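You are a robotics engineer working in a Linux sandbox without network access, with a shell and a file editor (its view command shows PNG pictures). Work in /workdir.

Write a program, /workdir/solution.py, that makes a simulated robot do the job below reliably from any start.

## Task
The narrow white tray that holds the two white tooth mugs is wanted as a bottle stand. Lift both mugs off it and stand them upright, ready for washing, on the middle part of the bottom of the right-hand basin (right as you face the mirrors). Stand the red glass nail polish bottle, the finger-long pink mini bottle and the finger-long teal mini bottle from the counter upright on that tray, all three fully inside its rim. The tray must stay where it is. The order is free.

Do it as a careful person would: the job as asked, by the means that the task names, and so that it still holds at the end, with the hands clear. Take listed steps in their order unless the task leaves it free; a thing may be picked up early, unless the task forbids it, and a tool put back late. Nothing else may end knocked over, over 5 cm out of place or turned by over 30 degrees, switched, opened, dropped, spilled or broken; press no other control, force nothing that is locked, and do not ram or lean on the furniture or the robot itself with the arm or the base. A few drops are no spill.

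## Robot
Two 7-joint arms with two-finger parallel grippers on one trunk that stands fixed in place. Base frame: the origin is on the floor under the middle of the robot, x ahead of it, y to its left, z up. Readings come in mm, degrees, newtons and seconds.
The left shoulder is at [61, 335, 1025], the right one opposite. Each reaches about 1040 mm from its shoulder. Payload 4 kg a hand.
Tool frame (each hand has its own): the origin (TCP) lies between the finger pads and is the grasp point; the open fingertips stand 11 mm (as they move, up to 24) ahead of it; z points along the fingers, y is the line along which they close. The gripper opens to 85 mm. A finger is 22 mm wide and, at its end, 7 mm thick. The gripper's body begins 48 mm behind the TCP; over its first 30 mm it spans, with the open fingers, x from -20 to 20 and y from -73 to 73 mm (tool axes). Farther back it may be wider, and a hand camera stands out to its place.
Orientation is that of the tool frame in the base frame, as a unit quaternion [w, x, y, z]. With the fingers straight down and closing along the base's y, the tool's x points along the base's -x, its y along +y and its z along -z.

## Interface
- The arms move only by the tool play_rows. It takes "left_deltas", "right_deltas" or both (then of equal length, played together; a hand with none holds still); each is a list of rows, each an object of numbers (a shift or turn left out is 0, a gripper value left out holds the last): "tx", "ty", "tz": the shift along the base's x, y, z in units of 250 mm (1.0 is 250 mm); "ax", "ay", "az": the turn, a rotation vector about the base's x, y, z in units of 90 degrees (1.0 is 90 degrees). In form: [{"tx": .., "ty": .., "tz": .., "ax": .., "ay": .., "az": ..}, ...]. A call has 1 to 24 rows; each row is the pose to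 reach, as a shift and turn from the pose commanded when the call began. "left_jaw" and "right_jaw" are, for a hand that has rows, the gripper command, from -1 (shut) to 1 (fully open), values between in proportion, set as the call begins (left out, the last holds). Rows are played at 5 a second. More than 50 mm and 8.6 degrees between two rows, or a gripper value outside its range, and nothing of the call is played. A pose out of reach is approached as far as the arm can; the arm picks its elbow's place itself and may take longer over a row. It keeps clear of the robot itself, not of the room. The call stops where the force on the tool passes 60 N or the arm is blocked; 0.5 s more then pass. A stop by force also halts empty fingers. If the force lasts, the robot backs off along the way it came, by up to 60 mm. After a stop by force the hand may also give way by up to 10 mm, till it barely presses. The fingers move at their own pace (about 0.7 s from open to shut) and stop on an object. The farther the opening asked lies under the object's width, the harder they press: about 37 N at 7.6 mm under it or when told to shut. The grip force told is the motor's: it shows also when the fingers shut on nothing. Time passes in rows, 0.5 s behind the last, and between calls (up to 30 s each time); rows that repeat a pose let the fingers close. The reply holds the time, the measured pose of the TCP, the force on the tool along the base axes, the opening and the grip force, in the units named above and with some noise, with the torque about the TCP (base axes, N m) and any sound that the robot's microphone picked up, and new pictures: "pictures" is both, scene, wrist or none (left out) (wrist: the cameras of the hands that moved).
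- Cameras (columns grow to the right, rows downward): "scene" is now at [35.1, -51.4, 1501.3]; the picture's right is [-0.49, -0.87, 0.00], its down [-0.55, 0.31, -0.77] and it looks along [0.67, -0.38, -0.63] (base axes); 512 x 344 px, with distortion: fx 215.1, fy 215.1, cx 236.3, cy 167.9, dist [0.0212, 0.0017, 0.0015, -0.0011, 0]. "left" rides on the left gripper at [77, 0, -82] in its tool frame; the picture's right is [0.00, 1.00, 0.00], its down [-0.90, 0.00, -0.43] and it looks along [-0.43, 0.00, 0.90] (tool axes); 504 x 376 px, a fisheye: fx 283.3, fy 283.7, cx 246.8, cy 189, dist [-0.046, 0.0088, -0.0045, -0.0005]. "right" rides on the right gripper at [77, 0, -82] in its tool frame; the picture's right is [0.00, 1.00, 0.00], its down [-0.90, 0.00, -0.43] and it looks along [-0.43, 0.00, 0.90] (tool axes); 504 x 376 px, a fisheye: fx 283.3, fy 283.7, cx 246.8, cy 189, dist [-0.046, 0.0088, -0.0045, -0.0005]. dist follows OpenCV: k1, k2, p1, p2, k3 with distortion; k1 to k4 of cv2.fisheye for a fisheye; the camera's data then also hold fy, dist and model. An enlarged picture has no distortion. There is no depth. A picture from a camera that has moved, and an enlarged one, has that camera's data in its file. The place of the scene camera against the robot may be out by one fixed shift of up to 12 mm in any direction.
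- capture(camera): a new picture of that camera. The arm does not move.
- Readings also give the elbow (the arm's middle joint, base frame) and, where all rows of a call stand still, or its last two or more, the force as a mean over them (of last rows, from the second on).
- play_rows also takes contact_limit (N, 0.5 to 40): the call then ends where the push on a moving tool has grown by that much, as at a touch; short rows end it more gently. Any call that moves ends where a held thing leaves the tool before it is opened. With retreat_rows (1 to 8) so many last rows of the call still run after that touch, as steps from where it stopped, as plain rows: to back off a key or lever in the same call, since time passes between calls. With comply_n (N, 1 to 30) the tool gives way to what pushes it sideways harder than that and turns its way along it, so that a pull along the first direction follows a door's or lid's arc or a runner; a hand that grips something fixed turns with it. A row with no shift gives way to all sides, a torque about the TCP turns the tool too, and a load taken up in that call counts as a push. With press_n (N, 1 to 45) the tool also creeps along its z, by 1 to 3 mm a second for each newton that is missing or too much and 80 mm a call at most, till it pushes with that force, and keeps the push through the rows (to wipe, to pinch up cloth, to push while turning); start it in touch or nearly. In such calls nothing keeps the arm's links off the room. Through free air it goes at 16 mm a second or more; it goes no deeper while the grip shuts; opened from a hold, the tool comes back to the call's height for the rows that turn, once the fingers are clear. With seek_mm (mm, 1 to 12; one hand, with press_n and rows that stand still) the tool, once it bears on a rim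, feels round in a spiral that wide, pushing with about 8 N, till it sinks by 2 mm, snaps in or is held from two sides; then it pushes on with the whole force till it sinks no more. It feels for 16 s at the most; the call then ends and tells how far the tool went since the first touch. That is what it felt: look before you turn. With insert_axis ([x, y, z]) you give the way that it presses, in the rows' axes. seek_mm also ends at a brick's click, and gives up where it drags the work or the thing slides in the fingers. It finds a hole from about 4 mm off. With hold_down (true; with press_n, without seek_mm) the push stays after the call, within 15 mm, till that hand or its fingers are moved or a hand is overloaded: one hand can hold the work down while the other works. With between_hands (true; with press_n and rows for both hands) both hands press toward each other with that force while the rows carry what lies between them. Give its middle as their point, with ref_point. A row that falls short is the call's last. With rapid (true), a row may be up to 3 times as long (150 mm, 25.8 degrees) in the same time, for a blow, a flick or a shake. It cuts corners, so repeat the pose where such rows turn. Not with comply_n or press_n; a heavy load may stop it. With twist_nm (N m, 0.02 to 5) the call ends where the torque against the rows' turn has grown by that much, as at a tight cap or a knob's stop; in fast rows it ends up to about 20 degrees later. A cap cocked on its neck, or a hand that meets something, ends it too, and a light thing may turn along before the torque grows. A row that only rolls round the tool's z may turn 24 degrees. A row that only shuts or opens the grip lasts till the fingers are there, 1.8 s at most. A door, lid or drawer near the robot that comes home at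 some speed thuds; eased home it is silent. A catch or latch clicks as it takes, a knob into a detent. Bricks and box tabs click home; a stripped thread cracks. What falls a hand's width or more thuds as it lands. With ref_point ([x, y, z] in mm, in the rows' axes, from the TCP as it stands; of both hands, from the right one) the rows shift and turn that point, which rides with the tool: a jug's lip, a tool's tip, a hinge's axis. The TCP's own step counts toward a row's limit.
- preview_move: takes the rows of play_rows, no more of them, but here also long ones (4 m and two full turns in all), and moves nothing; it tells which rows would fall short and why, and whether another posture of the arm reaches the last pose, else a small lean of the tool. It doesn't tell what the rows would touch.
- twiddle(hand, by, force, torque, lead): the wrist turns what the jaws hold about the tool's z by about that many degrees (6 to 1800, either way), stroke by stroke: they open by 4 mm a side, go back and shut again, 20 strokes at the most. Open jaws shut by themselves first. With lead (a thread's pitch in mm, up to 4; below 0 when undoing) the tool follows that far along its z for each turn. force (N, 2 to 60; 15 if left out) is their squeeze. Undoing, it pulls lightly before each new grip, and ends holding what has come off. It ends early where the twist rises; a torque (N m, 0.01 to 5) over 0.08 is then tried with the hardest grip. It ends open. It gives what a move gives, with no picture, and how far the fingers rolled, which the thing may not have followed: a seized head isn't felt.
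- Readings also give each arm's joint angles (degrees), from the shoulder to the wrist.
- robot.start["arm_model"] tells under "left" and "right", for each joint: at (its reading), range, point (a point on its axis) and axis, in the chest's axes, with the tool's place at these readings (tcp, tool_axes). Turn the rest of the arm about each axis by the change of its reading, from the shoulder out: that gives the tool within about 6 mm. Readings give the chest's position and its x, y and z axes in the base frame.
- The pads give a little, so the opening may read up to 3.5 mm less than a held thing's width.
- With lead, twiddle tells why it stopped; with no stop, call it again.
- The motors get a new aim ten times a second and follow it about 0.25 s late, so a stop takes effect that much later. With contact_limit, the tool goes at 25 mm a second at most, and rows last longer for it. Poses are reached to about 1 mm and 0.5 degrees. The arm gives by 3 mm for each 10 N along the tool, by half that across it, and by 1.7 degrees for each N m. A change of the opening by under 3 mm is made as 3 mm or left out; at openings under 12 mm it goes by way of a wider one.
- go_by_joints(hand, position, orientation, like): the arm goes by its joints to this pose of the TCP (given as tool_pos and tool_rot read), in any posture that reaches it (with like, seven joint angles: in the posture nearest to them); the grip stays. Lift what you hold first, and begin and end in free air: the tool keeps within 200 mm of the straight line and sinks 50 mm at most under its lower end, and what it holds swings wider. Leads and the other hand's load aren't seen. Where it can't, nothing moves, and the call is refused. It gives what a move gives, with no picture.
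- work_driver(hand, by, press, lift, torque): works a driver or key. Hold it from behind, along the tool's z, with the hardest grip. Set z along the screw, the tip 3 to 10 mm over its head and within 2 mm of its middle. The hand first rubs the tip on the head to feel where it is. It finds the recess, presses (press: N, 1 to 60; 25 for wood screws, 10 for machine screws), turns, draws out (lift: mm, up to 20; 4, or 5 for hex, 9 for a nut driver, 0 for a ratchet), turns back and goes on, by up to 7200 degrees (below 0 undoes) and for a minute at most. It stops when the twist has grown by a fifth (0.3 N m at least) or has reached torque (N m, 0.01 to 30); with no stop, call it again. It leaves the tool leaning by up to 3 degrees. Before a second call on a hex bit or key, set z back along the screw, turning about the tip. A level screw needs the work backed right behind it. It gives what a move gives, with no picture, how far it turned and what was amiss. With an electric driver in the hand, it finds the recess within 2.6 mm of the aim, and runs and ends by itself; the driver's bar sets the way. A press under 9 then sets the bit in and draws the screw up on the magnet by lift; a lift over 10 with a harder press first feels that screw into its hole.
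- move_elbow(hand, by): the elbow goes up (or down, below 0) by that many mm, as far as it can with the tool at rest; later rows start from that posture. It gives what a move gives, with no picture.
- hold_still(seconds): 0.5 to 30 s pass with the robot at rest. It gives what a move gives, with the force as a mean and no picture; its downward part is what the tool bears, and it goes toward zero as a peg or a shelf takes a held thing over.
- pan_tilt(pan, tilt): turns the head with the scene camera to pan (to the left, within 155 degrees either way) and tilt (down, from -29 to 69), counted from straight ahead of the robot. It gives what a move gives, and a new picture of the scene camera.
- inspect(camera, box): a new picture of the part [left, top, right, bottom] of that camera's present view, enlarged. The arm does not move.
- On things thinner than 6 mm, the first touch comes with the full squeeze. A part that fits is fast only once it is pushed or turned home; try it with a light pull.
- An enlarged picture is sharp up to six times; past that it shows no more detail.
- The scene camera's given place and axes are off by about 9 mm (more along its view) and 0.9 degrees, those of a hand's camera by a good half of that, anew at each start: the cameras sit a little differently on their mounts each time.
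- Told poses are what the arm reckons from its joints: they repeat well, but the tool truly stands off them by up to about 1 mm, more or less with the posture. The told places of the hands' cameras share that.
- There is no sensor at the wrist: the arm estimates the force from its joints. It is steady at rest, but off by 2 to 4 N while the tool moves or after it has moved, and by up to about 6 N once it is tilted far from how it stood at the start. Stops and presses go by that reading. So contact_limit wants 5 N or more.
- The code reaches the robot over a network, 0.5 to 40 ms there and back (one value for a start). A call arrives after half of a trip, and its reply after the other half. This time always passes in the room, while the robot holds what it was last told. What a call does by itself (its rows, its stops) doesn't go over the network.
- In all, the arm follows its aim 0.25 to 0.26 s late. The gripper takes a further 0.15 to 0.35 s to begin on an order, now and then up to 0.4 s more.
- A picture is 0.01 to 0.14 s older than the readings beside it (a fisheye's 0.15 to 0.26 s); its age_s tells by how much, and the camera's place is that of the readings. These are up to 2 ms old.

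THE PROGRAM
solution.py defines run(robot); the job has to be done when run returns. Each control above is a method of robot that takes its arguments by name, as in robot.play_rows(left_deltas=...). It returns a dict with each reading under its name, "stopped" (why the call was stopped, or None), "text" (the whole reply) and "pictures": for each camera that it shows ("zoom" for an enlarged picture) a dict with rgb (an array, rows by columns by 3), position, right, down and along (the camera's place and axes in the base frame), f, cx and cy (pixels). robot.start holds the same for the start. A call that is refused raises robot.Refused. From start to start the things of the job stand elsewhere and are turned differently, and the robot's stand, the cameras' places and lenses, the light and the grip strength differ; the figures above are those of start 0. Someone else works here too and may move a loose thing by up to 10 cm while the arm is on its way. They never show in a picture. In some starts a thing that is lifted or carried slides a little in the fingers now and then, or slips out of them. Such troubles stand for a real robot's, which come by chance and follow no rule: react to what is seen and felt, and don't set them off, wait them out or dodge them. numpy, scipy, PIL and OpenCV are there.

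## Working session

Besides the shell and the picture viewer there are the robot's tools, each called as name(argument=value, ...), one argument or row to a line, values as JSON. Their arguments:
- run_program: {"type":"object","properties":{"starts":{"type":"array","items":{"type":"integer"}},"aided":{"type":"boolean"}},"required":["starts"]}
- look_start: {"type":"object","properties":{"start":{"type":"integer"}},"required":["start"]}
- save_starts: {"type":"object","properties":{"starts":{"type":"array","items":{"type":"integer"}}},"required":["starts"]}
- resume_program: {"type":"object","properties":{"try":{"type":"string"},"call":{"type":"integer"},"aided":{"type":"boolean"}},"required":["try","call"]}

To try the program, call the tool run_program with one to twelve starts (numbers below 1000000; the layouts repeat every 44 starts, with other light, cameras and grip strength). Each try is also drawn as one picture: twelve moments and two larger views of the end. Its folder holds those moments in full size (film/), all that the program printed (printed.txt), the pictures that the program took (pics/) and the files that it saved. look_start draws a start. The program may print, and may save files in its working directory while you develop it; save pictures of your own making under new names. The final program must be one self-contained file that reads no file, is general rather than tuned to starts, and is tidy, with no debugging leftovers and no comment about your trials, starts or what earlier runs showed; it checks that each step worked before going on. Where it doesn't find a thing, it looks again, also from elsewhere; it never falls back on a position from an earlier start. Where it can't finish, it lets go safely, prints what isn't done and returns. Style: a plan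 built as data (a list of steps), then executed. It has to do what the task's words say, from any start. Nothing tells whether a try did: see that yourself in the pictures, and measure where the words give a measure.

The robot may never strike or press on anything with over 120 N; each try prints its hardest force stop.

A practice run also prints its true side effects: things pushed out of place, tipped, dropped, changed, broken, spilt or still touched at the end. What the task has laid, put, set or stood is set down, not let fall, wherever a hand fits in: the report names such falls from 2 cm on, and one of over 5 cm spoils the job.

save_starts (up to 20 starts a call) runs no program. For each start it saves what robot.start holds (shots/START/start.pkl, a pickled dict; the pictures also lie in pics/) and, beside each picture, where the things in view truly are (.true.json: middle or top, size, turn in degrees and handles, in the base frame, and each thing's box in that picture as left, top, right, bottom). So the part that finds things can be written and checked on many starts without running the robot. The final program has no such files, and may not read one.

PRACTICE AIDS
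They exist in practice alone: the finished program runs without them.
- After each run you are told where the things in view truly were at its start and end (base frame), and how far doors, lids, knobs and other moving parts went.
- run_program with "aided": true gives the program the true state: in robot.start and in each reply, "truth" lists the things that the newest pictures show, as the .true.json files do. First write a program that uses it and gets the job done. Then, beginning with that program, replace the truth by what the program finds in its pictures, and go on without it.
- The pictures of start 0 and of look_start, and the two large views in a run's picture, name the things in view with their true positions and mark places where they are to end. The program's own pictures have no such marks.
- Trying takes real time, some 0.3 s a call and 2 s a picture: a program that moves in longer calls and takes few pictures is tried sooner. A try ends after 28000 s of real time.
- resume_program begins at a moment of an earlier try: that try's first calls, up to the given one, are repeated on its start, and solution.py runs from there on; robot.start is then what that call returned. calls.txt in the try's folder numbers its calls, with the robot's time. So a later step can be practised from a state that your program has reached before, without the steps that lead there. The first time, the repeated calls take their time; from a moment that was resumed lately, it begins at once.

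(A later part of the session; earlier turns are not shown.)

```bash
cd /workdir && cat src/f_joints.py src/g_visit.py
```

```text
# ---------------------------------------------------------------- postures and routes

UPPER_ARM, FOREARM, WRIST_TO_TOOL = 420.8, 314.4, 309.4
JOINT_LOW = np.array([-175, -126, -175, 2, -175, -117, -175])
JOINT_HIGH = np.array([175, 126, 175, 145, 175, 117, 175])
JOINT_SIGNS = {"left": np.array([-1, 1, 1, 1, 1, 1, 1]), "right": np.array([1, 1, -1, 1, -1, 1, -1])}
JOINT_WEIGHTS = np.array([1, 1, 1, 1, 0.6, 0.6, 0.4]) / 70
TOOL_FLIP = np.diag([-1.0, -1.0, 1.0])
ELBOW_SWINGS = np.arange(-20.0, 81.0, 10.0)                # outward from straight up, about the line to the wrist


def azimuth(vectors):
    return np.degrees(np.arctan2(vectors[..., 1], vectors[..., 0]))


def polar(vectors):
    return np.degrees(np.arccos(np.clip(vectors[..., 2], -1, 1)))


class Linkage:
    """One arm's geometry, with shoulder and wrist taken as ball joints."""

    def __init__(self, side, chest):
        self.side, self.outward, self.chest = side, 1 if side == "left" else -1, chest
        self.mount = chest @ flat_pose(60, 330 * self.outward)

    def postures(self, places, turns, swings=ELBOW_SWINGS):
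        """Joint angles and their strain for each tool pose, bend of the wrist and swing of the elbow."""
        turns = self.mount.turn.T @ turns
        wrist = (places - self.mount.place) @ self.mount.turn - WRIST_TO_TOOL * turns[..., 2]
        span, axis = np.linalg.norm(wrist, axis=-1, keepdims=True), unit(wrist)
        along = np.minimum((UPPER_ARM ** 2 - FOREARM ** 2 + span ** 2) / (2 * span), UPPER_ARM - 0.01)
        up = unit(UP - axis[:, 2:] * axis) * np.sqrt(UPPER_ARM ** 2 - along ** 2)
        swing = np.radians(swings)[:, None]
        out = self.outward * np.cross(up, axis)
        elbow = (along * axis)[:, None] + np.cos(swing) * up[:, None] + np.sin(swing) * out[:, None]
        q1, q2 = azimuth(elbow), polar(elbow / UPPER_ARM)
        upper = about_z(q1) @ about_y(q2)
        forearm = np.einsum("...ji,...j->...i", upper, unit(wrist[:, None] - elbow))
        q3, q4 = azimuth(forearm), polar(forearm)
        rest = np.swapaxes(upper @ about_z(q3) @ about_y(q4), -1, -2) @ (turns @ TOOL_FLIP)[:, None]
        sets = [(q1, q2, q3, q4, azimuth(bend * rest[..., 2]), bend * polar(rest[..., 2]),
                 azimuth(bend * rest[..., 2, :] * [-1, 1, 1])) for bend in (1, -1)]
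        angles = np.stack([np.stack(each, -1) for each in sets], 1) * JOINT_SIGNS[self.side]
        margin = np.minimum(angles - JOINT_LOW, JOINT_HIGH - angles)
        strain = (3 * np.square(ramp(margin, 22, 0)).sum(-1) + 3 * np.square(ramp(angles[..., 3], 35, 10))
                  + 2 * np.square(ramp(np.abs(angles[..., [1, 5]]), 20, 0)).sum(-1)
                  + np.square((swings - 30) / 70))
        elbow, wrist = self.mount.apply(elbow), self.mount.apply(wrist)[:, None]
        clear = (self.trunk_gap(elbow, wrist) > 0) & (to_walls(elbow) > 110)
        return angles, np.where((margin.min(-1) > 4) & (angles[..., 3] > 17) & clear[:, None], strain, np.inf)

    def frames(self, angles):
        """Elbow, wrist, tool place and tool turn for each set of joint angles."""
        q = np.moveaxis(angles * JOINT_SIGNS[self.side], -1, 0)
        turn = self.mount.turn @ about_z(q[0]) @ about_y(q[1])
        elbow = self.mount.place + UPPER_ARM * turn[..., 2]
        turn = turn @ about_z(q[2]) @ about_y(q[3])
        wrist = elbow + FOREARM * turn[..., 2]
        turn = turn @ about_z(q[4]) @ about_y(q[5]) @ about_z(q[6]) @ TOOL_FLIP
        return elbow, wrist, wrist + WRIST_TO_TOOL * turn[..., 2], turn

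    def trunk_gap(self, *points):
        ends = self.chest.apply([[0, 0, -400], [30, 0, 480]])
        return functools.reduce(np.minimum, [to_rod(some, *ends, 160) for some in points])

    def links(self, angles):
        """The arm as rods."""
        joints = [self.mount.place, *(part[0] for part in self.frames(np.array([angles]))[:3])]
        return list(zip(joints, joints[1:], (55, 55, 85)))


@dataclass
class Stop:
    """A tool pose with a posture that reaches it."""
    pose: Pose
    angles: np.ndarray
    strain: float = 0.0


def over_the_edge(places):
    """How near a carried thing is to being over the floor, from 0 to 2."""
    return 2 * ramp(places[..., 0], -30, -120)


def joint_distance(some, others):
    return np.linalg.norm((some - others) * np.float32(JOINT_WEIGHTS), axis=-1)


def stops_at(linkage, poses, swings=ELBOW_SWINGS, most_strain=6.0):
    places, turns = np.array([pose.place for pose in poses]), np.array([pose.turn for pose in poses])
    angles, strain = linkage.postures(places, turns, swings)
    return [Stop(poses[at[0]], angles[at], strain[at]) for at in zip(*np.nonzero(strain < most_strain))]


class Router:
    """Finds a chain of moves by the joints through free air."""

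    def __init__(self, linkage, scene, balls, other_links, load=None):
        self.linkage, self.scene, self.balls, self.other_links, self.load = linkage, scene, balls, other_links, load

    def gaps(self, elbows, wrists, places, turns):
        points = carried(self.balls, places, turns)
        arm = np.float32(np.swapaxes(np.linspace(elbows, wrists, 6), 0, 1))
        points, radii = np.concatenate([points, arm], 1), np.r_[self.balls[:, 3], [55] * 6]
        others = np.min([to_rod(points, *link) for link in self.other_links] + [towel_field()(points)], 0)
        return np.minimum(self.scene.gaps(points, radii).min(0), (others - radii).min(-1))

    def efforts(self, starts, ends):
        """The joints' way, and a surcharge for straightening a loaded wrist and bending it the other way."""
        return joint_distance(starts, ends) + 4 * (self.load is not None) * (starts[..., 5] * ends[..., 5] < 0)

    def leg_costs(self, start, ends):
        """What the legs from one set of joint angles to many cost; infinite where the tool would swing too wide."""
        elbows, wrists, places, turns = self.linkage.frames(np.linspace(start, ends, 7))
        offsets, along = places - places[0], unit(places[-1] - places[0])
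        ahead = np.clip((offsets * along).sum(-1), 0, np.linalg.norm(offsets[-1], axis=-1))
        stray = np.linalg.norm(offsets - ahead[..., None] * along, axis=-1).max(0)
        sink = places[[0, -1], :, 2].min(0) - places[..., 2].min(0)
        fine = (stray < 150) & (sink < 30) & (self.linkage.trunk_gap(elbows, wrists, places).min(0) > -20)
        costs = self.efforts(start, ends) + stray / 100
        if self.load is not None:
            lean = polar(turns @ self.load.turn[:, 2])
            lean = lean.max(0) - lean[[0, -1]].max(0)
            fine &= stray < 100
            costs += lean / 20 + over_the_edge(places).mean(0)
            costs += 2 * ramp(places[..., 2], 1040, 1240).mean(0)
        return np.where(fine, costs, np.inf)

    def is_free(self, start, end):
        """Whether a leg keeps well clear of everything; near its ends it need only be as clear as they are."""
        parts = np.linspace(0, 1, int(np.clip(np.abs(end.angles - start.angles).max() / 3, 6, 45)))[:, None]
        elbows, wrists, places, turns = self.linkage.frames(start.angles + parts * (end.angles - start.angles))
        places = places + (1 - parts) * (start.pose.place - places[0])
        gaps = self.gaps(elbows, wrists, places, turns)
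        gone = np.r_[0, np.cumsum(np.linalg.norm(np.diff(places, axis=0), axis=1))]
        return (gaps >= np.minimum(28, np.minimum(gaps[0] + 0.1 * gone, gaps[-1] + 0.1 * (gone[-1] - gone)) - 1)).all()

    def hubs(self, start, goal):
        """Stops in open air: near the ends of the route, between them and along the front of the basin."""
        first, last = start.pose, goal.pose
        poses = [pose.shifted(by) for pose in (first, last) for by in ([0, 0, 90], [-90, 0, 30], [-90, 0, 120])]
        for part, u, z in itertools.product((0.25, 0.5, 0.75), (-20, 50), (1030, 1090)):
            between = first.toward(last, part)
            poses.append(Pose(np.array([u, between.place[1], z]), between.turn))
        turns = [about_z(spin) @ pose.turn for pose in (first, last) for spin in (-90, -45, 0, 45, 90)]
        if self.load is None:
            turns += [tool_turn(heading, 0) for heading in (0, 90, 180, 270)]
        places = grid([-150, -20], [-450, -300, -150, 0, 150], [1050, 1150])
        poses += [Pose(place, turn) for place in places for turn in turns]
        stops = stops_at(self.linkage, poses, np.array([-20.0, 0.0, 30.0, 60.0]))
        return self.in_the_open(stops + (self.wrist_turns(start.angles, goal.angles) if self.load is None else []))

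    def wrist_turns(self, start, goal):
        """Stops scattered round the joints' direct way, by which an empty hand can change its wrist's posture."""
        scatter = np.random.default_rng(0).normal(0, [15, 15, 15, 20, 20, 20, 10], (500, 7))
        angles = np.linspace(start, goal, 500) + scatter
        places, turns = self.linkage.frames(angles)[2:]
        fine = (((angles > JOINT_LOW + 10) & (angles < JOINT_HIGH - 10)).all(1)
                & (np.abs(angles[:, [1, 5]]) > 12).all(1)
                & (places[:, 0] > -450) & (places[:, 2] > 1000) & (places[:, 2] < 1400))
        return [Stop(Pose(places[i], turns[i]), angles[i], 4.0) for i in np.flatnonzero(fine)]

    def in_the_open(self, stops):
        if not stops:
            return []
        gaps = self.gaps(*self.linkage.frames(np.array([stop.angles for stop in stops])))
        return [stop for stop, gap in zip(stops, gaps) if gap > 32]

    def route(self, start, goals):
        """The stops on a cheap way to any of the goals, or None."""
        hubs = self.hubs(start, goals[0])
        return self.search(start, goals, hubs, 0.0) or self.search(start, goals, hubs, 20.0)

    def search(self, start, goals, hubs, urge):
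        """A best-first search; urge is how much it hurries to get the wrist bent the way it has to end."""
        nodes = [start] + goals + hubs
        angles, ends = np.array([node.angles for node in nodes]), slice(1, 1 + len(goals))
        entry = np.array([node.strain * (1.0 if i <= len(goals) else 0.2) for i, node in enumerate(nodes)]) + 0.7
        wrong_way = ramp(angles[:, None, 5] * np.sign(angles[ends, 5]), 30, -90)
        ahead = (1.6 * (self.efforts(angles[:, None], angles[ends]) + entry[ends]) + urge * wrong_way).min(1)
        ahead[ends] = 0
        queue, before = [(0.0, 0.0, 0, 0)], {}
        for _ in range(4000):
            if not queue or len(before) > 250:
                break
            _, cost, node, parent = heapq.heappop(queue)
            if node in before or (node and not self.is_free(nodes[parent], nodes[node])):
                continue
            before[node] = parent
            if 1 <= node <= len(goals):
                chain = [node]
                while before[chain[0]]:
                    chain.insert(0, before[chain[0]])
                return [nodes[i] for i in chain]
            costs = cost + self.leg_costs(angles[node], angles) + entry
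            for i in np.flatnonzero(np.isfinite(costs)):
                heapq.heappush(queue, (costs[i] + ahead[i], costs[i], i, node))
        return None


# ---------------------------------------------------------------- how to take and leave a thing

FULL_OPENING = 85.0
HEADINGS = np.arange(-180.0, 180.0, 10.0)
GRIP_TILTS = (0, 15, -15, 30, -30, 38, -38, 46, -46, 54, -54, 62)
OUT = np.array([-1.0, 0.0, 0.0])
LIFT = 22.0


def upright(pose):
    return pose.turn[2, 2] > 0.97


@dataclass
class Grip:
    """A way to hold a thing: its pose in the tool frame, and the opening when shut on it."""
    held: Pose
    width: float
    play: float
    surcharge: float = 0.0

    def opening(self, taking):
        """How wide the fingers stand when they come or go."""
        return self.width + self.play * (1.0 if taking else 0.7)


def loaded_balls(shape, grip):
    """The hand with its load; the load counts as a little slimmer, since it may start out close to something."""
    return np.r_[hand_balls(grip.width), thing_balls(shape, grip.held) - np.float32([0, 0, 0, 3])]


def pinch_risk(grip, places, turns):
    """What it costs that the shutting pads may catch the towel, at each tool pose."""
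    sides = np.outer([-0.5, 0.5], [grip.width, grip.opening(taking=True)]).ravel()
    swept = np.float32(grid([-11, 0, 11], sides, finger_tip(grip.width) - np.array([0, 12, 24, 36])))
    return 30 * ramp(towel_field()(carried(swept, places, turns)).min(-1), 20, 4)


def rim_grip(tilt, side):
    """One finger inside a mug and one outside, with the pads along its slightly slanting wall."""
    depth, lean = 24.0, np.radians(tilt)
    span = 11 * (np.cos(lean) + 1 / np.cos(lean)) + depth * abs(np.tan(lean))
    inner = np.sqrt(MUG.bore ** 2 - span ** 2 / 4)
    width, turn = MUG.radius - inner, from_vector([-2.5 * side, 0, 0]) @ tool_turn(0, tilt)
    tip = np.array([np.sign(tilt) * (span / 2 - 11 * np.cos(lean)), side * (inner + width / 2 - 0.8),
                    MUG.height - depth])
    return Grip(Pose(tip - finger_tip(width) * turn[:, 2], turn).inverse(), width, 17.0, 4.0)


def low_grip(tilt):
    """The fingertips low on a mug's sides."""
    turn = tool_turn(0, tilt)
    return Grip(Pose(30 * UP - 12 * turn[:, 2], turn).inverse(), MUG.grip_width - 1, MUG.play, 2.0)


def cap_grip(shape, tilt):
    """The fingertips on a bottle's cap, reaching only a little past its axis."""
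    width, turn, lean, past = 2 * shape.solids[1][2], tool_turn(0, tilt), np.radians(abs(tilt)), 8.0
    tip = np.array([np.sign(tilt) * (past - 11 * np.cos(lean)), 0,
                    shape.height - 14 + past * np.tan(lean) - 11 * np.sin(lean)])
    return Grip(Pose(tip - finger_tip(width) * turn[:, 2], turn).inverse(), width, 11.0, 9.0)


def lying_grips(shape):
    """Grips across a thing that lies: best deep on its middle, else by the fingertips, with less play or on its cap."""
    middle = min(shape.solids[0][1] - 7, 46), 2 * shape.lying_height
    holds = [(*middle, 22.0, depth, depth / 6) for depth in (0, 8, 12, 15)] + [(*middle, 11.0, 15, 8.0)]
    holds += [((low + high) / 2, 2 * radius, 11.0, 15, 12.0) for low, high, radius in shape.solids[1:]]
    return [Grip(Pose(UP * height + side * OUT * depth, tool_turn(0, side * tilt)).inverse(), width, play, surcharge)
            for height, width, play, depth, surcharge in holds
            for tilt in (40, 50, 60, 75, 90, 110) for side in (1, -1)]


def grips_for(shape, pose):
    """The grips to choose from."""
    if not upright(pose):
        return lying_grips(shape)
    grips = [Grip(Pose(UP * shape.grip_height, tool_turn(0, tilt)).inverse(), shape.grip_width, shape.play)
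             for tilt in GRIP_TILTS]
    if shape is MUG:
        grips += [low_grip(tilt) for tilt in (38, -38, 46, -46, 54, 62)]
        return grips + [rim_grip(tilt, side) for tilt in (18, -18, 27, -27, 36, -36) for side in (-1, 1)]
    return grips + [cap_grip(shape, tilt) for tilt in (8, -8, 20, -20, 32, -32, 44, -44)]


def empty_ways(tool):
    """Paths (shifts from the grasp) by which open fingers may leave a thing."""
    back = -tool.turn[:, 2]
    firsts = [65 * unit(back + lean) for lean in (0, 2 * back * [1, 1, 0], 1.2 * UP)]
    return [np.array([first, first + then]) for first in firsts for then in (first, 90 * OUT + 20 * UP, 80 * UP)]


def loaded_ways(tool):
    """Paths by which a held thing may leave its place; all begin straight up."""
    back = -tool.turn[:, 2]
    slants = [unit(back + 2 * back * [1, 1, 0]), back, unit(OUT + back * [1, 1, 0]) + 0.3 * UP]
    slants += [about_z(aside) @ OUT + 0.4 * UP for aside in (-12, 12)]
    ways = [(LIFT * UP, 125 * slant) for slant in slants]
    ways += [(60 * UP, 70 * UP), (60 * UP, 90 * back), (95 * UP, 90 * OUT + 10 * UP)]
    return [np.array([first, first + then]) for first, then in ways]


def along_ways(ways, start):
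    return np.array([np.r_[np.linspace(start, first, 4), np.linspace(first, last, 8)[1:]] for first, last in ways])


def carrying_cost(linkage, starts, ends, axes, lean=0.0):
    """The joints' way with a held thing, how much more than lean its axis leans halfway, and a change of the bend."""
    halfway = np.einsum("...ij,...j->...i", linkage.frames((starts + ends) / 2)[3], axes)
    return (joint_distance(starts, ends) + np.maximum(polar(halfway) - lean - 15, 0) / 8
            + 7 * (starts[..., 5] * ends[..., 5] < 0))


@dataclass
class Visit:
    """The tool's pose at a thing's place, with the paths and postures for coming and going."""
    cost: float
    side: str
    grip: Grip
    tool: Pose
    empty_way: np.ndarray
    loaded_way: np.ndarray
    entries: list
    exit: Stop

    def effort_from(self, linkage, angles, lean=0.0):
        ends = np.array([stop.angles for stop in self.entries])
        return carrying_cost(linkage, angles, ends, self.grip.held.turn[:, 2], lean).min()


class Site:
    """All the ways in which a hand may take a thing from one pose, or leave it there.

    Its tables run over hand, grip, heading and the wrist's bend. Their costs start out as hopeful guesses and
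    are worked out one by one, as far as needed.
    """

    def __init__(self, linkages, scene, name, pose, grips, taking):
        self.linkages, self.scene, self.shape = linkages, scene.moved(name), SHAPES[name]
        self.pose, self.grips, self.taking, self.visits = pose, grips, taking, {}
        spins, tools = pose.turn @ about_z(HEADINGS), [grip.held.inverse() for grip in grips]
        self.places = np.array([pose.place + spins @ tool.place for tool in tools])
        self.turns = np.array([spins @ tool.turn for tool in tools])
        risk = np.array([self.scene.risk(hand_balls(grip.width, grip.opening(taking)), places, turns)
                         + grip.surcharge / 2 + (pinch_risk(grip, places, turns) if taking else 0)
                         for grip, places, turns in zip(grips, self.places, self.turns)])
        risk += np.square(polar(-self.turns[..., 2]) / 70)
        for tool in scene.failures:
            if np.linalg.norm(tool.place - pose.place) < 100:
                risk += 8 * ramp((self.turns * tool.turn).sum((2, 3)), 2.7, 2.95)
        wrists = self.places - WRIST_TO_TOOL * self.turns[..., 2]
        spans = np.array([np.linalg.norm(wrists - linkage.mount.place, axis=-1) for linkage in linkages])
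        self.bounds = np.where(spans < UPPER_ARM + FOREARM - 4, risk, np.inf)
        self.known = np.zeros(self.bounds.shape + (2,), bool)

    def tables(self):
        costs, postures = np.full(self.known.shape, np.inf, np.float32), np.zeros(self.known.shape + (7,), np.float32)
        for hand, linkage in enumerate(self.linkages):
            some = self.bounds[hand] < 60
            if some.any():
                angles, strain = linkage.postures(self.places[some], self.turns[some], ELBOW_SWINGS[1::2])
                costs[hand, some] = self.bounds[hand, some][:, None] + strain.min(2)
                postures[hand, some] = np.take_along_axis(angles, strain.argmin(2)[..., None, None], 2)[:, :, 0]
        return costs, postures

    def hopes(self):
        """The table of costs; the more have been worked out, the less is hoped of the rest."""
        tried = len(self.visits)
        return self.tables[0] + np.float32(np.where(self.known, 0, 0.8 + 0.12 * tried if tried < 150 else np.inf))

    def way_costs(self, tool, shifts, balls):
        places = tool.place + shifts
        risk = self.scene.risk(balls, places, tool.turn)
        room = self.scene.gaps(carried(balls, places[:, -1], tool.turn), balls[:, 3]).min(0)
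        return np.where(room > 12, 0.5 * risk.mean(1) + 0.3 * risk.max(1) + 2 * risk[:, -1], np.inf)

    def way_postures(self, linkage, tool, shifts, bend):
        """For each way and posture, the joint angles at its end and the strain along it."""
        places = tool.place + np.concatenate([0 * shifts[:, :1], shifts[:, [3, 7, 10]]], 1)
        angles, strain = linkage.postures(places.reshape(-1, 3), np.broadcast_to(tool.turn, (4 * len(places), 3, 3)))
        angles, strain = angles[:, bend].reshape(len(places), 4, -1, 7), strain[:, bend].reshape(len(places), 4, -1)
        return angles[:, -1], strain.max(1) + np.square(np.abs(np.diff(angles, axis=1)).max((1, 3)) / 35)

    def work_out(self, hand, index, heading, bend):
        tool, grip = Pose(self.places[index, heading], self.turns[index, heading]), self.grips[index]
        ways = empty_ways(tool), loaded_ways(tool)
        shifts = along_ways(ways[0], -16 * tool.turn[:, 2]), along_ways(ways[1], LIFT * UP)
        balls = hand_balls(grip.opening(self.taking)), loaded_balls(self.shape, grip)
        costs = [self.way_costs(tool, *each) for each in zip(shifts, balls)]
        points = carried(balls[0], tool.place + shifts[0], tool.turn)
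        gaps = (to_thing(points, self.shape, self.pose) - balls[0][:, 3]).min(-1)
        costs[0] += np.where(gaps.min(1) > 2, ramp(gaps[:, -1], 35, 10), np.inf) + 0.02 * np.arange(len(gaps))
        costs[1] += over_the_edge(self.pose.place + shifts[1][:, -1])
        angles, strains = zip(*(self.way_postures(self.linkages[hand], tool, each, bend) for each in shifts))
        totals = [cost[:, None] + 0.5 * strain for cost, strain in zip(costs, strains)]
        total = totals[0].min(0) + totals[1].min(0)
        best = total.argmin()
        picks = [each[:, best].argmin() for each in totals]
        strain = np.maximum(strains[0][picks[0]], strains[1][picks[1]])
        ends = [[Stop(tool.shifted(ways[i][pick][-1]), posture, load) for posture, load in zip(angles[i][pick], strain)]
                for i, pick in enumerate(picks)]
        coming, going = ends if self.taking else ends[::-1]
        cost = self.bounds[hand, index, heading] + total[best] if strain[best] < 12 else np.inf
        entries = [stop for stop in coming if stop.strain < strain[best] + 2
                   and not (self.taking and np.abs(stop.angles - coming[best].angles).max() > 180)]
        return Visit(cost, self.linkages[hand].side, grip, tool, ways[0][picks[0]], ways[1][picks[1]], entries,
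                     going[best])

    def visit(self, choice):
        if choice not in self.visits:
            self.visits[choice] = self.work_out(*choice)
            self.tables[0][choice], self.known[choice] = self.visits[choice].cost, True
        return self.visits[choice]

    def options(self, extra=0.0):
        """Its visits, the cheapest first."""
        extra = np.zeros(self.known.shape) + extra
        while np.isfinite((totals := self.hopes() + extra).min()):
            choice = np.unravel_index(totals.argmin(), totals.shape)
            if self.known[choice]:
                extra[choice] = np.inf
                yield self.visits[choice]
            self.visit(choice)

    def options_from(self, angles):
        """The best few for one arm with one grip that comes from these joint angles."""
        linkage = self.linkages[0]
        postures, strain = linkage.postures(self.places[0], self.turns[0])
        hopes = (carrying_cost(linkage, angles, postures, self.grips[0].held.turn[:, 2]) + strain / 2).min(-1)
        return sorted(itertools.islice(self.options(hopes), 10),
                      key=lambda visit: visit.cost + visit.effort_from(linkage, angles))

    def least_bound(self):
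        return self.bounds.min()

    def least_cost(self):
        return next((visit.cost for visit in self.options()), np.inf)


def carrying_guesses(source, target, lean):
    """For each pair of visits, about what it costs to carry the thing from one to the other."""
    starts, ends = np.broadcast_arrays(source.tables[1][:, :, :, None], target.tables[1][:, :, None])
    costs = np.full(starts.shape[:-1], np.inf, np.float32)
    axes = np.array([grip.held.turn[:, 2] for grip in source.grips])
    for hand, linkage in enumerate(source.linkages):
        some = np.isfinite(source.tables[0][hand, :, :, None] + target.tables[0][hand, :, None])
        costs[hand][some] = carrying_cost(linkage, starts[hand][some], ends[hand][some], axes[some.nonzero()[0]], lean)
    return costs


def transfers(source, target, limit=np.inf):
    """Costs under limit and pairs of visits with one hand, one grip and one bend of the wrist; the cheapest first."""
    if source.least_bound() + target.least_bound() >= limit:
        return
    lean = polar(source.pose.turn[:, 2])
    way = carrying_guesses(source, target, lean)
    while (totals := source.hopes()[:, :, :, None] + target.hopes()[:, :, None] + way).min() < limit:
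        choice = hand, index, first, last, bend = np.unravel_index(totals.argmin(), totals.shape)
        take, leave = (hand, index, first, bend), (hand, index, last, bend)
        if source.known[take] and target.known[leave]:
            effort = target.visit(leave).effort_from(source.linkages[hand], source.visit(take).exit.angles, lean)
            guess, way[choice] = way[choice], effort
            if effort < guess + 1:
                way[choice] = np.inf
                yield float(totals[choice]), source.visit(take), target.visit(leave)
        elif np.isfinite(target.visit(leave).cost):
            source.visit(take)
```

```bash
cd /workdir && cat src/h_plan.py src/i_hand.py
```

```text
# ---------------------------------------------------------------- the plan

GOAL_HALF_U, GOAL_HALF_V = 75.0, 150.0                     # the flat middle part of the basin's bottom
MUG_SPOTS = [flat_pose(u, v, z=BOTTOM_Z) for u, v in ((30, -108), (-26, -45), (15, 105), (-20, -108), (-26, 45))]
RELAY_SPOTS = ([flat_pose(u, v, z=BOTTOM_Z) for u, v in ((-10, 65), (15, 115), (-15, 20), (-10, -65))]
               + [flat_pose(u, v, z=COUNTER_Z) for u, v in ((0, -430), (50, -520))])
LYING_SPOTS = ([flat_pose(u, v, 180, COUNTER_Z) for u, v in ((40, -440), (70, -530))]      # x: where its top points
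               + [flat_pose(0, 90, 120, BOTTOM_Z), flat_pose(0, -90, -120, BOTTOM_Z)])
SLOT_PATTERNS = [tuple(zip((-1, 0, 1), across))
                 for across in ((0, 0, 0), (-1, 0, 1), (1, 0, -1), (1, -1, 1), (-1, 1, -1))]
RIM_CLEARANCE = 11.0
RELAY_SURCHARGE = 8.0


@dataclass
class Step:
    """One thing to do. A spot on the tray is given in the tray's frame, any other in the basin's."""
    action: str
    name: str = None
    spot: Pose = None
    on_tray: bool = False

    def target(self, scene):
        return scene.tray @ self.spot if self.on_tray else self.spot


def tray_margin(tray, point):
    """How far a point lies inside the tray's rim."""
    straight = np.array([TRAY_HALF_LENGTH, TRAY_HALF_WIDTH]) - TRAY_CORNER
    beyond = np.abs(tray.inverse().apply(point)[..., :2]) - straight
    return TRAY_CORNER - TRAY_WALL - np.linalg.norm(np.maximum(beyond, 0), axis=-1) - np.minimum(beyond.max(-1), 0)


def slot_pose(shape, slot):
    """Where a bottle stands in the tray's frame; slots count from -1 to 1 along and across it."""
    reach = np.array([TRAY_HALF_LENGTH, TRAY_HALF_WIDTH]) - TRAY_WALL - RIM_CLEARANCE - shape.radius
    return flat_pose(*reach * slot)


def in_place(scene, name):
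    pose, radius = scene.things.get(name), SHAPES[name].radius
    if pose is None or not upright(pose):
        return False
    if name in MUGS:
        return bool((np.abs(pose.place[:2]) + 0.7 * radius < [GOAL_HALF_U, GOAL_HALF_V]).all())
    return scene.tray is not None and tray_margin(scene.tray, pose.place) > radius


def is_free(scene, name, spot, gap=6.0):
    balls = thing_balls(SHAPES[name], spot)
    return all((to_thing(balls[:, :3], SHAPES[other], pose) - balls[:, 3]).min() > gap
               for other, pose in scene.moved(name).things.items())


def ways_to_bring(linkages, scene, name, spot, limit=np.inf):
    """The ways to bring a thing to a spot with one hand, as costs and pairs of visits; the cheapest first."""
    pose = scene.things[name]
    barred = any(np.allclose((pose.place, spot.place), ends, atol=15) for ends in scene.impasses)
    if is_free(scene, name, spot) and not barred:
        grips = grips_for(SHAPES[name], pose)
        source, target = (Site(linkages, scene, name, at, grips, at is pose) for at in (pose, spot))
        yield from transfers(source, target, limit)


def bringing_cost(*arguments):
    return next((cost for cost, _, _ in ways_to_bring(*arguments)), np.inf)


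def carry_steps(linkages, scene, name, goals):
    """The cost and steps of the best way to any of the goals: directly, or by a stop for a new grip."""
    best = (np.inf, [])
    for rank, goal in enumerate(goals):
        if best[0] > 12 * rank:
            cost = bringing_cost(linkages, scene, name, goal.target(scene)) + 12 * rank
            best = min(best, (cost, [goal]), key=lambda option: option[0])
    for goal, stop in itertools.product(goals[:2], RELAY_SPOTS):
        if best[0] > RELAY_SURCHARGE + 8 and np.linalg.norm(stop.place - scene.things[name].place) > 30:
            cost = RELAY_SURCHARGE + bringing_cost(linkages, scene, name, stop, best[0] - RELAY_SURCHARGE)
            if cost < best[0]:
                cost += bringing_cost(linkages, scene.moved(name, stop), name, goal.target(scene), best[0] - cost)
                best = min(best, (cost, [Step("leave", name, stop), goal]), key=lambda option: option[0])
    return best[0], [step for leave in best[1] for step in (replace(leave, action="take"), leave)]


def steps_for(linkages, scene, name, goals):
    """The same, but a thing that lies may first be laid down where it is easier to stand up."""
    best, shape, pose = carry_steps(linkages, scene, name, goals), SHAPES[name], scene.things[name]
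    for spot in LYING_SPOTS:
        stop = axis_pose(spot.apply([-shape.height / 2, 0, shape.lying_height]), spot.turn[:, 0])
        if not upright(pose) and not best[1] and np.isfinite(cost := bringing_cost(linkages, scene, name, stop)):
            more, steps = carry_steps(linkages, scene.moved(name, stop), name, goals)
            if steps:
                best = (RELAY_SURCHARGE + cost + more, [Step("take", name, stop), Step("leave", name, stop)] + steps)
    return best


def standing_cost(shape, spot):
    """What speaks against a place on the tray: the towel's hem, and too little ledge under it."""
    balls = thing_balls(shape, spot)
    cloth = (towel_field()(balls[:, :3]) - balls[:, 3]).min()
    support = min(spot.place[0] - LEDGE_FRONT_U, BASIN_HALF_V - abs(spot.place[1]))
    return 14 * ramp(cloth, 12, -6) + 4 * ramp(support, 25, 5)


def tray_goals(linkages, scene, names):
    """A slot on the tray for each of these bottles, in the order in which to fill them."""
    others = functools.reduce(Scene.moved, names, scene)
    sites = {}

    def cost(option, measure):
        filled, total = others, 0.0
        for count, (name, slot) in enumerate(option):
            shape, spot = SHAPES[name], scene.tray @ slot_pose(SHAPES[name], slot)
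            key = (shape.height, slot, frozenset((SHAPES[other].height, at) for other, at in option[:count]))
            if key not in sites:
                site = Site(linkages, filled, name, spot, grips_for(shape, spot), False)
                sites[key] = (site, standing_cost(shape, spot) if is_free(filled, name, spot) else np.inf)
            total += sites[key][1] + measure(sites[key][0])
            filled = filled.moved(name, spot)
        return total

    options = [tuple(zip(order, slots)) for order in itertools.permutations(names)
               for pattern in SLOT_PATTERNS for slots in itertools.permutations(pattern, len(names))]
    best = (np.inf, ())
    for bound, option in sorted((cost(option, Site.least_bound), option) for option in options):
        if bound + 1.5 * len(names) >= best[0]:
            break
        best = min(best, (cost(option, Site.least_cost), option))
    return [Step("leave", name, slot_pose(SHAPES[name], slot), True) for name, slot in best[1]]


def room_making_steps(linkages, scene, bottles):
    """Steps that take a bottle off the tray again, so that it and these others can be set there in a better order."""
    for name in BOTTLES:
        if in_place(scene, name) and tray_goals(linkages, scene, bottles + [name]):
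            if steps := carry_steps(linkages, scene, name, [Step("leave", name, spot) for spot in RELAY_SPOTS])[1]:
                return steps
    return []


def make_plan(linkages, scene):
    """The steps that are still to do, as far as they can be done from here."""
    steps = []
    while mugs := [name for name in MUGS if name in scene.things and not in_place(scene, name)]:
        options = [steps_for(linkages, scene, name, [Step("leave", name, spot) for spot in MUG_SPOTS
                                                     if is_free(scene, name, spot)]) for name in mugs]
        more = min(options, key=lambda option: option[0])[1]
        if not more:
            return steps
        steps += more
        scene = scene.moved(more[-1].name, more[-1].spot)
    bottles = [name for name in BOTTLES if name in scene.things and not in_place(scene, name)]
    if bottles and scene.tray is not None:
        goals = tray_goals(linkages, scene, bottles)
        if not goals and (more := room_making_steps(linkages, scene, bottles)):
            return steps + more + make_plan(linkages, scene.moved(more[-1].name, more[-1].spot))
        for goal in goals:
            if more := steps_for(linkages, scene, goal.name, [goal])[1]:
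                steps += [Step("look_at_tray")] + more
                scene = scene.moved(goal.name, goal.target(scene))
    return steps


# ---------------------------------------------------------------- the hands

class Trouble(Exception):
    """A step has not worked out."""


class NoWay(Trouble):
    """A move could not be made, and nothing has moved."""


class Snagged(Trouble):
    """Something has been gripped along with the load."""


class Rig:
    """The robot, its newest readings, and the basin's frame as seen from its base."""

    def __init__(self, robot):
        self.robot, self.readings, self.room = robot, dict(robot.start), flat_pose(0, 0)

    def call(self, control, **arguments):
        try:
            reply = getattr(self.robot, control)(**arguments)
        except self.robot.Refused as refusal:
            raise NoWay(f"{control} was refused: {refusal}") from None
        self.readings.update(reply)
        return reply


class Imprint:
    """The long, clear edges that a thing showed the hand's camera when it was gripped, as points on it (tool frame)."""

    def __init__(self, view, shape, held, tool):
        view, down, eye = view.blunted(0.1), -tool.turn[2], view.pose.place
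        self.shape, self.held, self.slide = shape, held, np.zeros(3)
        self.ways = np.array([unit(down * [1, 0, 1]), unit(np.cross(down, [0, 1, 0]))])
        _, chains, sizes, _ = cv2.connectedComponentsWithStats(np.uint8(np.linalg.norm(view.thin_edges, axis=2) > 0.6))
        rows, columns = np.nonzero((chains > 0) & (sizes[chains, cv2.CC_STAT_AREA] >= 25))
        rays = np.c_[(np.c_[columns, rows] - view.centre) / view.focal, np.ones(len(rows))] @ view.pose.turn.T
        depths = np.arange(36.0, 200.0, 2.0)
        gaps = to_thing(eye + rays[:, None] * depths[:, None], shape, held)
        least = gaps.min(1)
        depth = depths[(gaps < np.maximum(least, 0)[:, None] + 0.5).argmax(1)]
        points, fingers = eye + rays * depth[:, None], cv2.erode(view.free, np.ones((13, 13)))[rows, columns]
        on_it = np.flatnonzero(np.where(fingers > 1000, least < 2.5, (least < 0.3) & (depth < fingers - 10))
                               & (sight_gaps(furniture_field(), tool.apply(eye), tool.apply(points)) > 2))
        on_it = on_it[::1 + len(on_it) // 400]
        across = np.arctan2(*view.thin_edges[rows, columns][on_it].T[::-1]) / 2
        self.points = points[on_it]
        self.tangents = np.c_[-np.sin(across), np.cos(across), 0 * across] @ view.pose.turn.T

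    @property
    def scanty(self):
        return len(self.points) < 80

    def follow(self, view):
        """The thing's pose in a later picture; it is taken to sit as before unless that clearly shows otherwise.

        It may slide (down, across, swivel) between the pads. A mug shows so few edges that its outline counts too.
        """
        clear, faint = view.blunted(0.1), view.blunted(0.02)

        def score(slides, blur):
            turns, shifts = np.swapaxes(about_y(slides[:, 2]), 1, 2), slides[:, :2] @ self.ways
            total = clear.match(self.points @ turns + shifts[:, None], self.tangents @ turns, 1.0, blur)
            if self.shape is MUG:
                mug = Facing(faint, MUG, self.held.place @ turns + shifts, self.held.turn[:, 2] @ turns)
                total = total + mug.edge_match(blur + 1.5) - 0.1
            return total - 0.02 * np.sqrt(1 + np.square((slides - self.slide) / [4, 1, 2.5]).sum(1))

        guesses = grid(np.arange(-3, 28, 1.5), np.arange(-6, 6.1, 1.5), np.arange(-18, 19, 2))
        fits = [polish_guess(score, start, [1, 1, 1.5], (4.0, 2.5, 2.0), 80)
                for start in peaks(guesses, in_chunks(score, guesses, 4.0), [4, 4, 6], 4)]
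        slide, quality = max(fits, key=lambda fit: fit[1])
        if quality > max(0.2, score(self.slide[None], 2.0)[0] + 0.04):
            self.slide = slide
        return Pose(self.slide[:2] @ self.ways, about_y(self.slide[2])) @ self.held


@dataclass
class Load:
    """What a hand holds, and where it came from."""
    name: str
    grip: Grip
    origin: Pose
    imprint: Imprint = None

    @property
    def shape(self):
        return SHAPES[self.name]


class Hand:
    """One arm with its gripper and camera. All poses are in the basin's frame."""

    def __init__(self, rig, side):
        self.rig, self.side, self.load, self.parked = rig, side, None, False
        self.way_out = []                                  # poses that lead back into free air
        self.wide_picture = rig.readings["pictures"][side]
        self.camera = self.told_camera = self.base_pose.inverse() @ View.told_pose(self.wide_picture)

    def reading(self, name):
        return np.array(self.rig.readings[f"{self.side}_{name}"], float)

    @property
    def base_pose(self):
        return Pose(self.reading("tool_pos"), Rotation.from_quat(np.roll(self.reading("tool_rot"), -1)).as_matrix())

    @property
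    def pose(self):
        return self.rig.room.inverse() @ self.base_pose

    @property
    def angles(self):
        return self.reading("joint angles")

    @property
    def width(self):
        return float(self.reading("gripper_width"))

    @property
    def force(self):
        return float(np.linalg.norm(self.reading("ft_force")))

    @property
    def linkage(self):
        place, axes = (np.array(self.rig.readings[f"chest {name}"], float) for name in ("position", "axes"))
        return Linkage(self.side, self.rig.room.inverse() @ Pose(place, axes.T))

    # ---- moving

    def move(self, control, **arguments):
        """Make a call that moves, and see that the load is still there; returns why it was stopped, or None."""
        stopped = self.rig.call(control, **arguments)["stopped"]
        if stopped and self.load:
            self.rig.call("hold_still", seconds=1.0)
        if self.load and self.width < 0.3 * self.load.grip.width:
            name, self.load = self.load.name, None
            raise Trouble(f"the {name} has slipped out of the fingers")
        return stopped

    def settle(self):
        self.move("hold_still", seconds=0.5)

    def play(self, shifts_and_turns, **options):
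        rows = [dict(zip(("tx", "ty", "tz", "ax", "ay", "az"), np.r_[shift / 250, turn / 90].tolist()))
                for shift, turn in shifts_and_turns]
        return self.move("play_rows", **{f"{self.side}_deltas": rows}, **options)

    def glide(self, pose, stride=25.0, **options):
        """Go straight to a pose; returns what kept the hand from getting there, or None."""
        start, (distance, angle) = self.pose, self.pose.gap(pose)
        count = int(np.ceil(max(distance / stride, angle / 6, 1)))
        path = [self.rig.room @ start.toward(pose, (i + 1) / count) for i in range(count)]
        for first in range(0, count, 24):
            start = self.base_pose
            if stopped := self.play([(each.place - start.place, to_vector(each.turn @ start.turn.T))
                                     for each in path[first:first + 24]], **options):
                return stopped
        short = self.base_pose.place - path[-1].place
        if np.linalg.norm(short) < 2.5:
            return None
        self.play([(np.clip(short, -25, 25), 0 * short)])  # ease off, so that the next rows count from here
        return f"it was held back by {np.linalg.norm(short):.0f} mm"

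    def go(self, pose, **options):
        """As glide, but it has to get there."""
        hindrance = self.glide(pose, **options)
        distance, angle = self.pose.gap(pose)
        if distance > 4 or angle > 3:
            raise Trouble(f"the {self.side} hand fell short: {hindrance}")

    def set_opening(self, width):
        jaw = float(np.clip(2 * width / FULL_OPENING - 1, -1, 1))
        self.play([(0 * UP, 0 * UP)] * 4, **{f"{self.side}_jaw": jaw})

    def back_out(self):
        while self.way_out:
            self.glide(self.way_out[0])
            self.way_out.pop(0)

    def lower_and_let_go(self):
        above, opening = self.pose, self.load.grip.opening(taking=False)
        self.glide(above.shifted((COUNTER_Z - above.place[2]) * UP), stride=5.0, contact_limit=LIGHT_TOUCH)
        self.load = None
        self.set_opening(opening)
        self.glide(above)

    def swing(self, stop, splits=2):
        """Go to a stop by the joints; if that is refused, in shorter legs and at last in a straight line."""
        target = self.rig.room @ stop.pose
        try:
            stopped = self.move("go_by_joints", hand=self.side, position=target.place.tolist(),
                                orientation=np.roll(Rotation.from_matrix(target.turn).as_quat(), 1).tolist(),
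                                like=stop.angles.tolist())
        except NoWay:
            if not splits:
                return self.go(stop.pose)
            angles = (self.angles + stop.angles) / 2
            for part in (Stop(Pose(*self.linkage.frames(angles)[2:]), angles), stop):
                self.swing(part, splits - 1)
            return None
        if stopped or self.pose.gap(stop.pose)[0] > 15:
            raise Trouble(f"the {self.side} arm was held up on its way: {stopped or 'it fell short'}")
        return None

    def travel(self, goals, scene, other):
        """Go through free air to the handiest of these stops."""
        self.back_out()
        balls = loaded_balls(self.load.shape, self.load.grip) if self.load else hand_balls(self.width)
        held = self.load.grip.held if self.load else None
        router = Router(self.linkage, scene, balls, other.linkage.links(other.angles), held)
        route = router.route(Stop(self.pose, self.angles), goals) if goals else None
        if route is None:
            raise NoWay(f"there is no free way for the {self.side} arm")
        self.parked = False
        for stop in route:
            pull = self.force
            if np.abs(stop.angles - self.angles).max() < 12 and self.pose.gap(stop.pose)[0] < 60:
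                self.go(stop.pose)
            else:
                self.swing(stop)
            if self.load and self.force > max(12, pull + 3):
                raise Snagged(f"something holds the {self.load.name} back")

    # ---- looking

    def calibrate(self):
        """See how the camera sits. The brighter of two pictures, pixel by pixel, keeps the open fingers alone dark."""
        picture = self.rig.call("capture", camera=self.side)["pictures"][self.side]
        both = {**picture, "rgb": np.maximum(picture["rgb"], self.wide_picture["rgb"])}
        self.camera = self.told_camera @ camera_error(View(both, self.told_camera), self.width)

    def view(self, points=None):
        """A picture, in the tool's frame, of all the camera sees or of the part that holds these points."""
        if points is None:
            picture = self.rig.call("capture", camera=self.side)["pictures"][self.side]
        else:
            wide = View(self.wide_picture, self.camera)
            pixels = wide.project(points)
            low, high = np.clip(pixels.min(0), 0, wide.size - 60), np.clip(pixels.max(0), 60, wide.size)
            reply = self.rig.call("inspect", camera=self.side, box=np.r_[low, high].round().tolist())
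            picture = reply["pictures"]["zoom"]
        view = View(picture, self.camera)
        for block in finger_blocks(self.width):
            view.hide(block)
        return view

    def look(self, points=None):
        """The same in the basin's frame."""
        view = self.view(None if points is None else self.pose.inverse().apply(points))
        view.pose = self.pose @ view.pose
        return view

    def view_load(self):
        self.settle()
        held = self.load.imprint.held if self.load.imprint else self.load.grip.held
        return self.view(box_round(held, self.load.shape, 14))

    def take_up(self, name, grip):
        """Note what the fingers have shut on, and how it looks there."""
        self.load = Load(name, grip, self.pose @ grip.held)
        self.load.imprint = Imprint(self.view_load(), self.load.shape, grip.held, self.pose)

    def follow_load(self):
        """See how the load sits in the fingers by now; returns whether it has shifted much."""
        load, before, view = self.load, self.load.grip.held, self.view_load()
        if load.imprint.scanty:
            load.imprint = Imprint(view, load.shape, before, self.pose)
        else:
            load.grip = replace(load.grip, held=load.imprint.follow(view))
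        distance, angle = before.gap(load.grip.held)
        return distance > 7 or angle > 6
```

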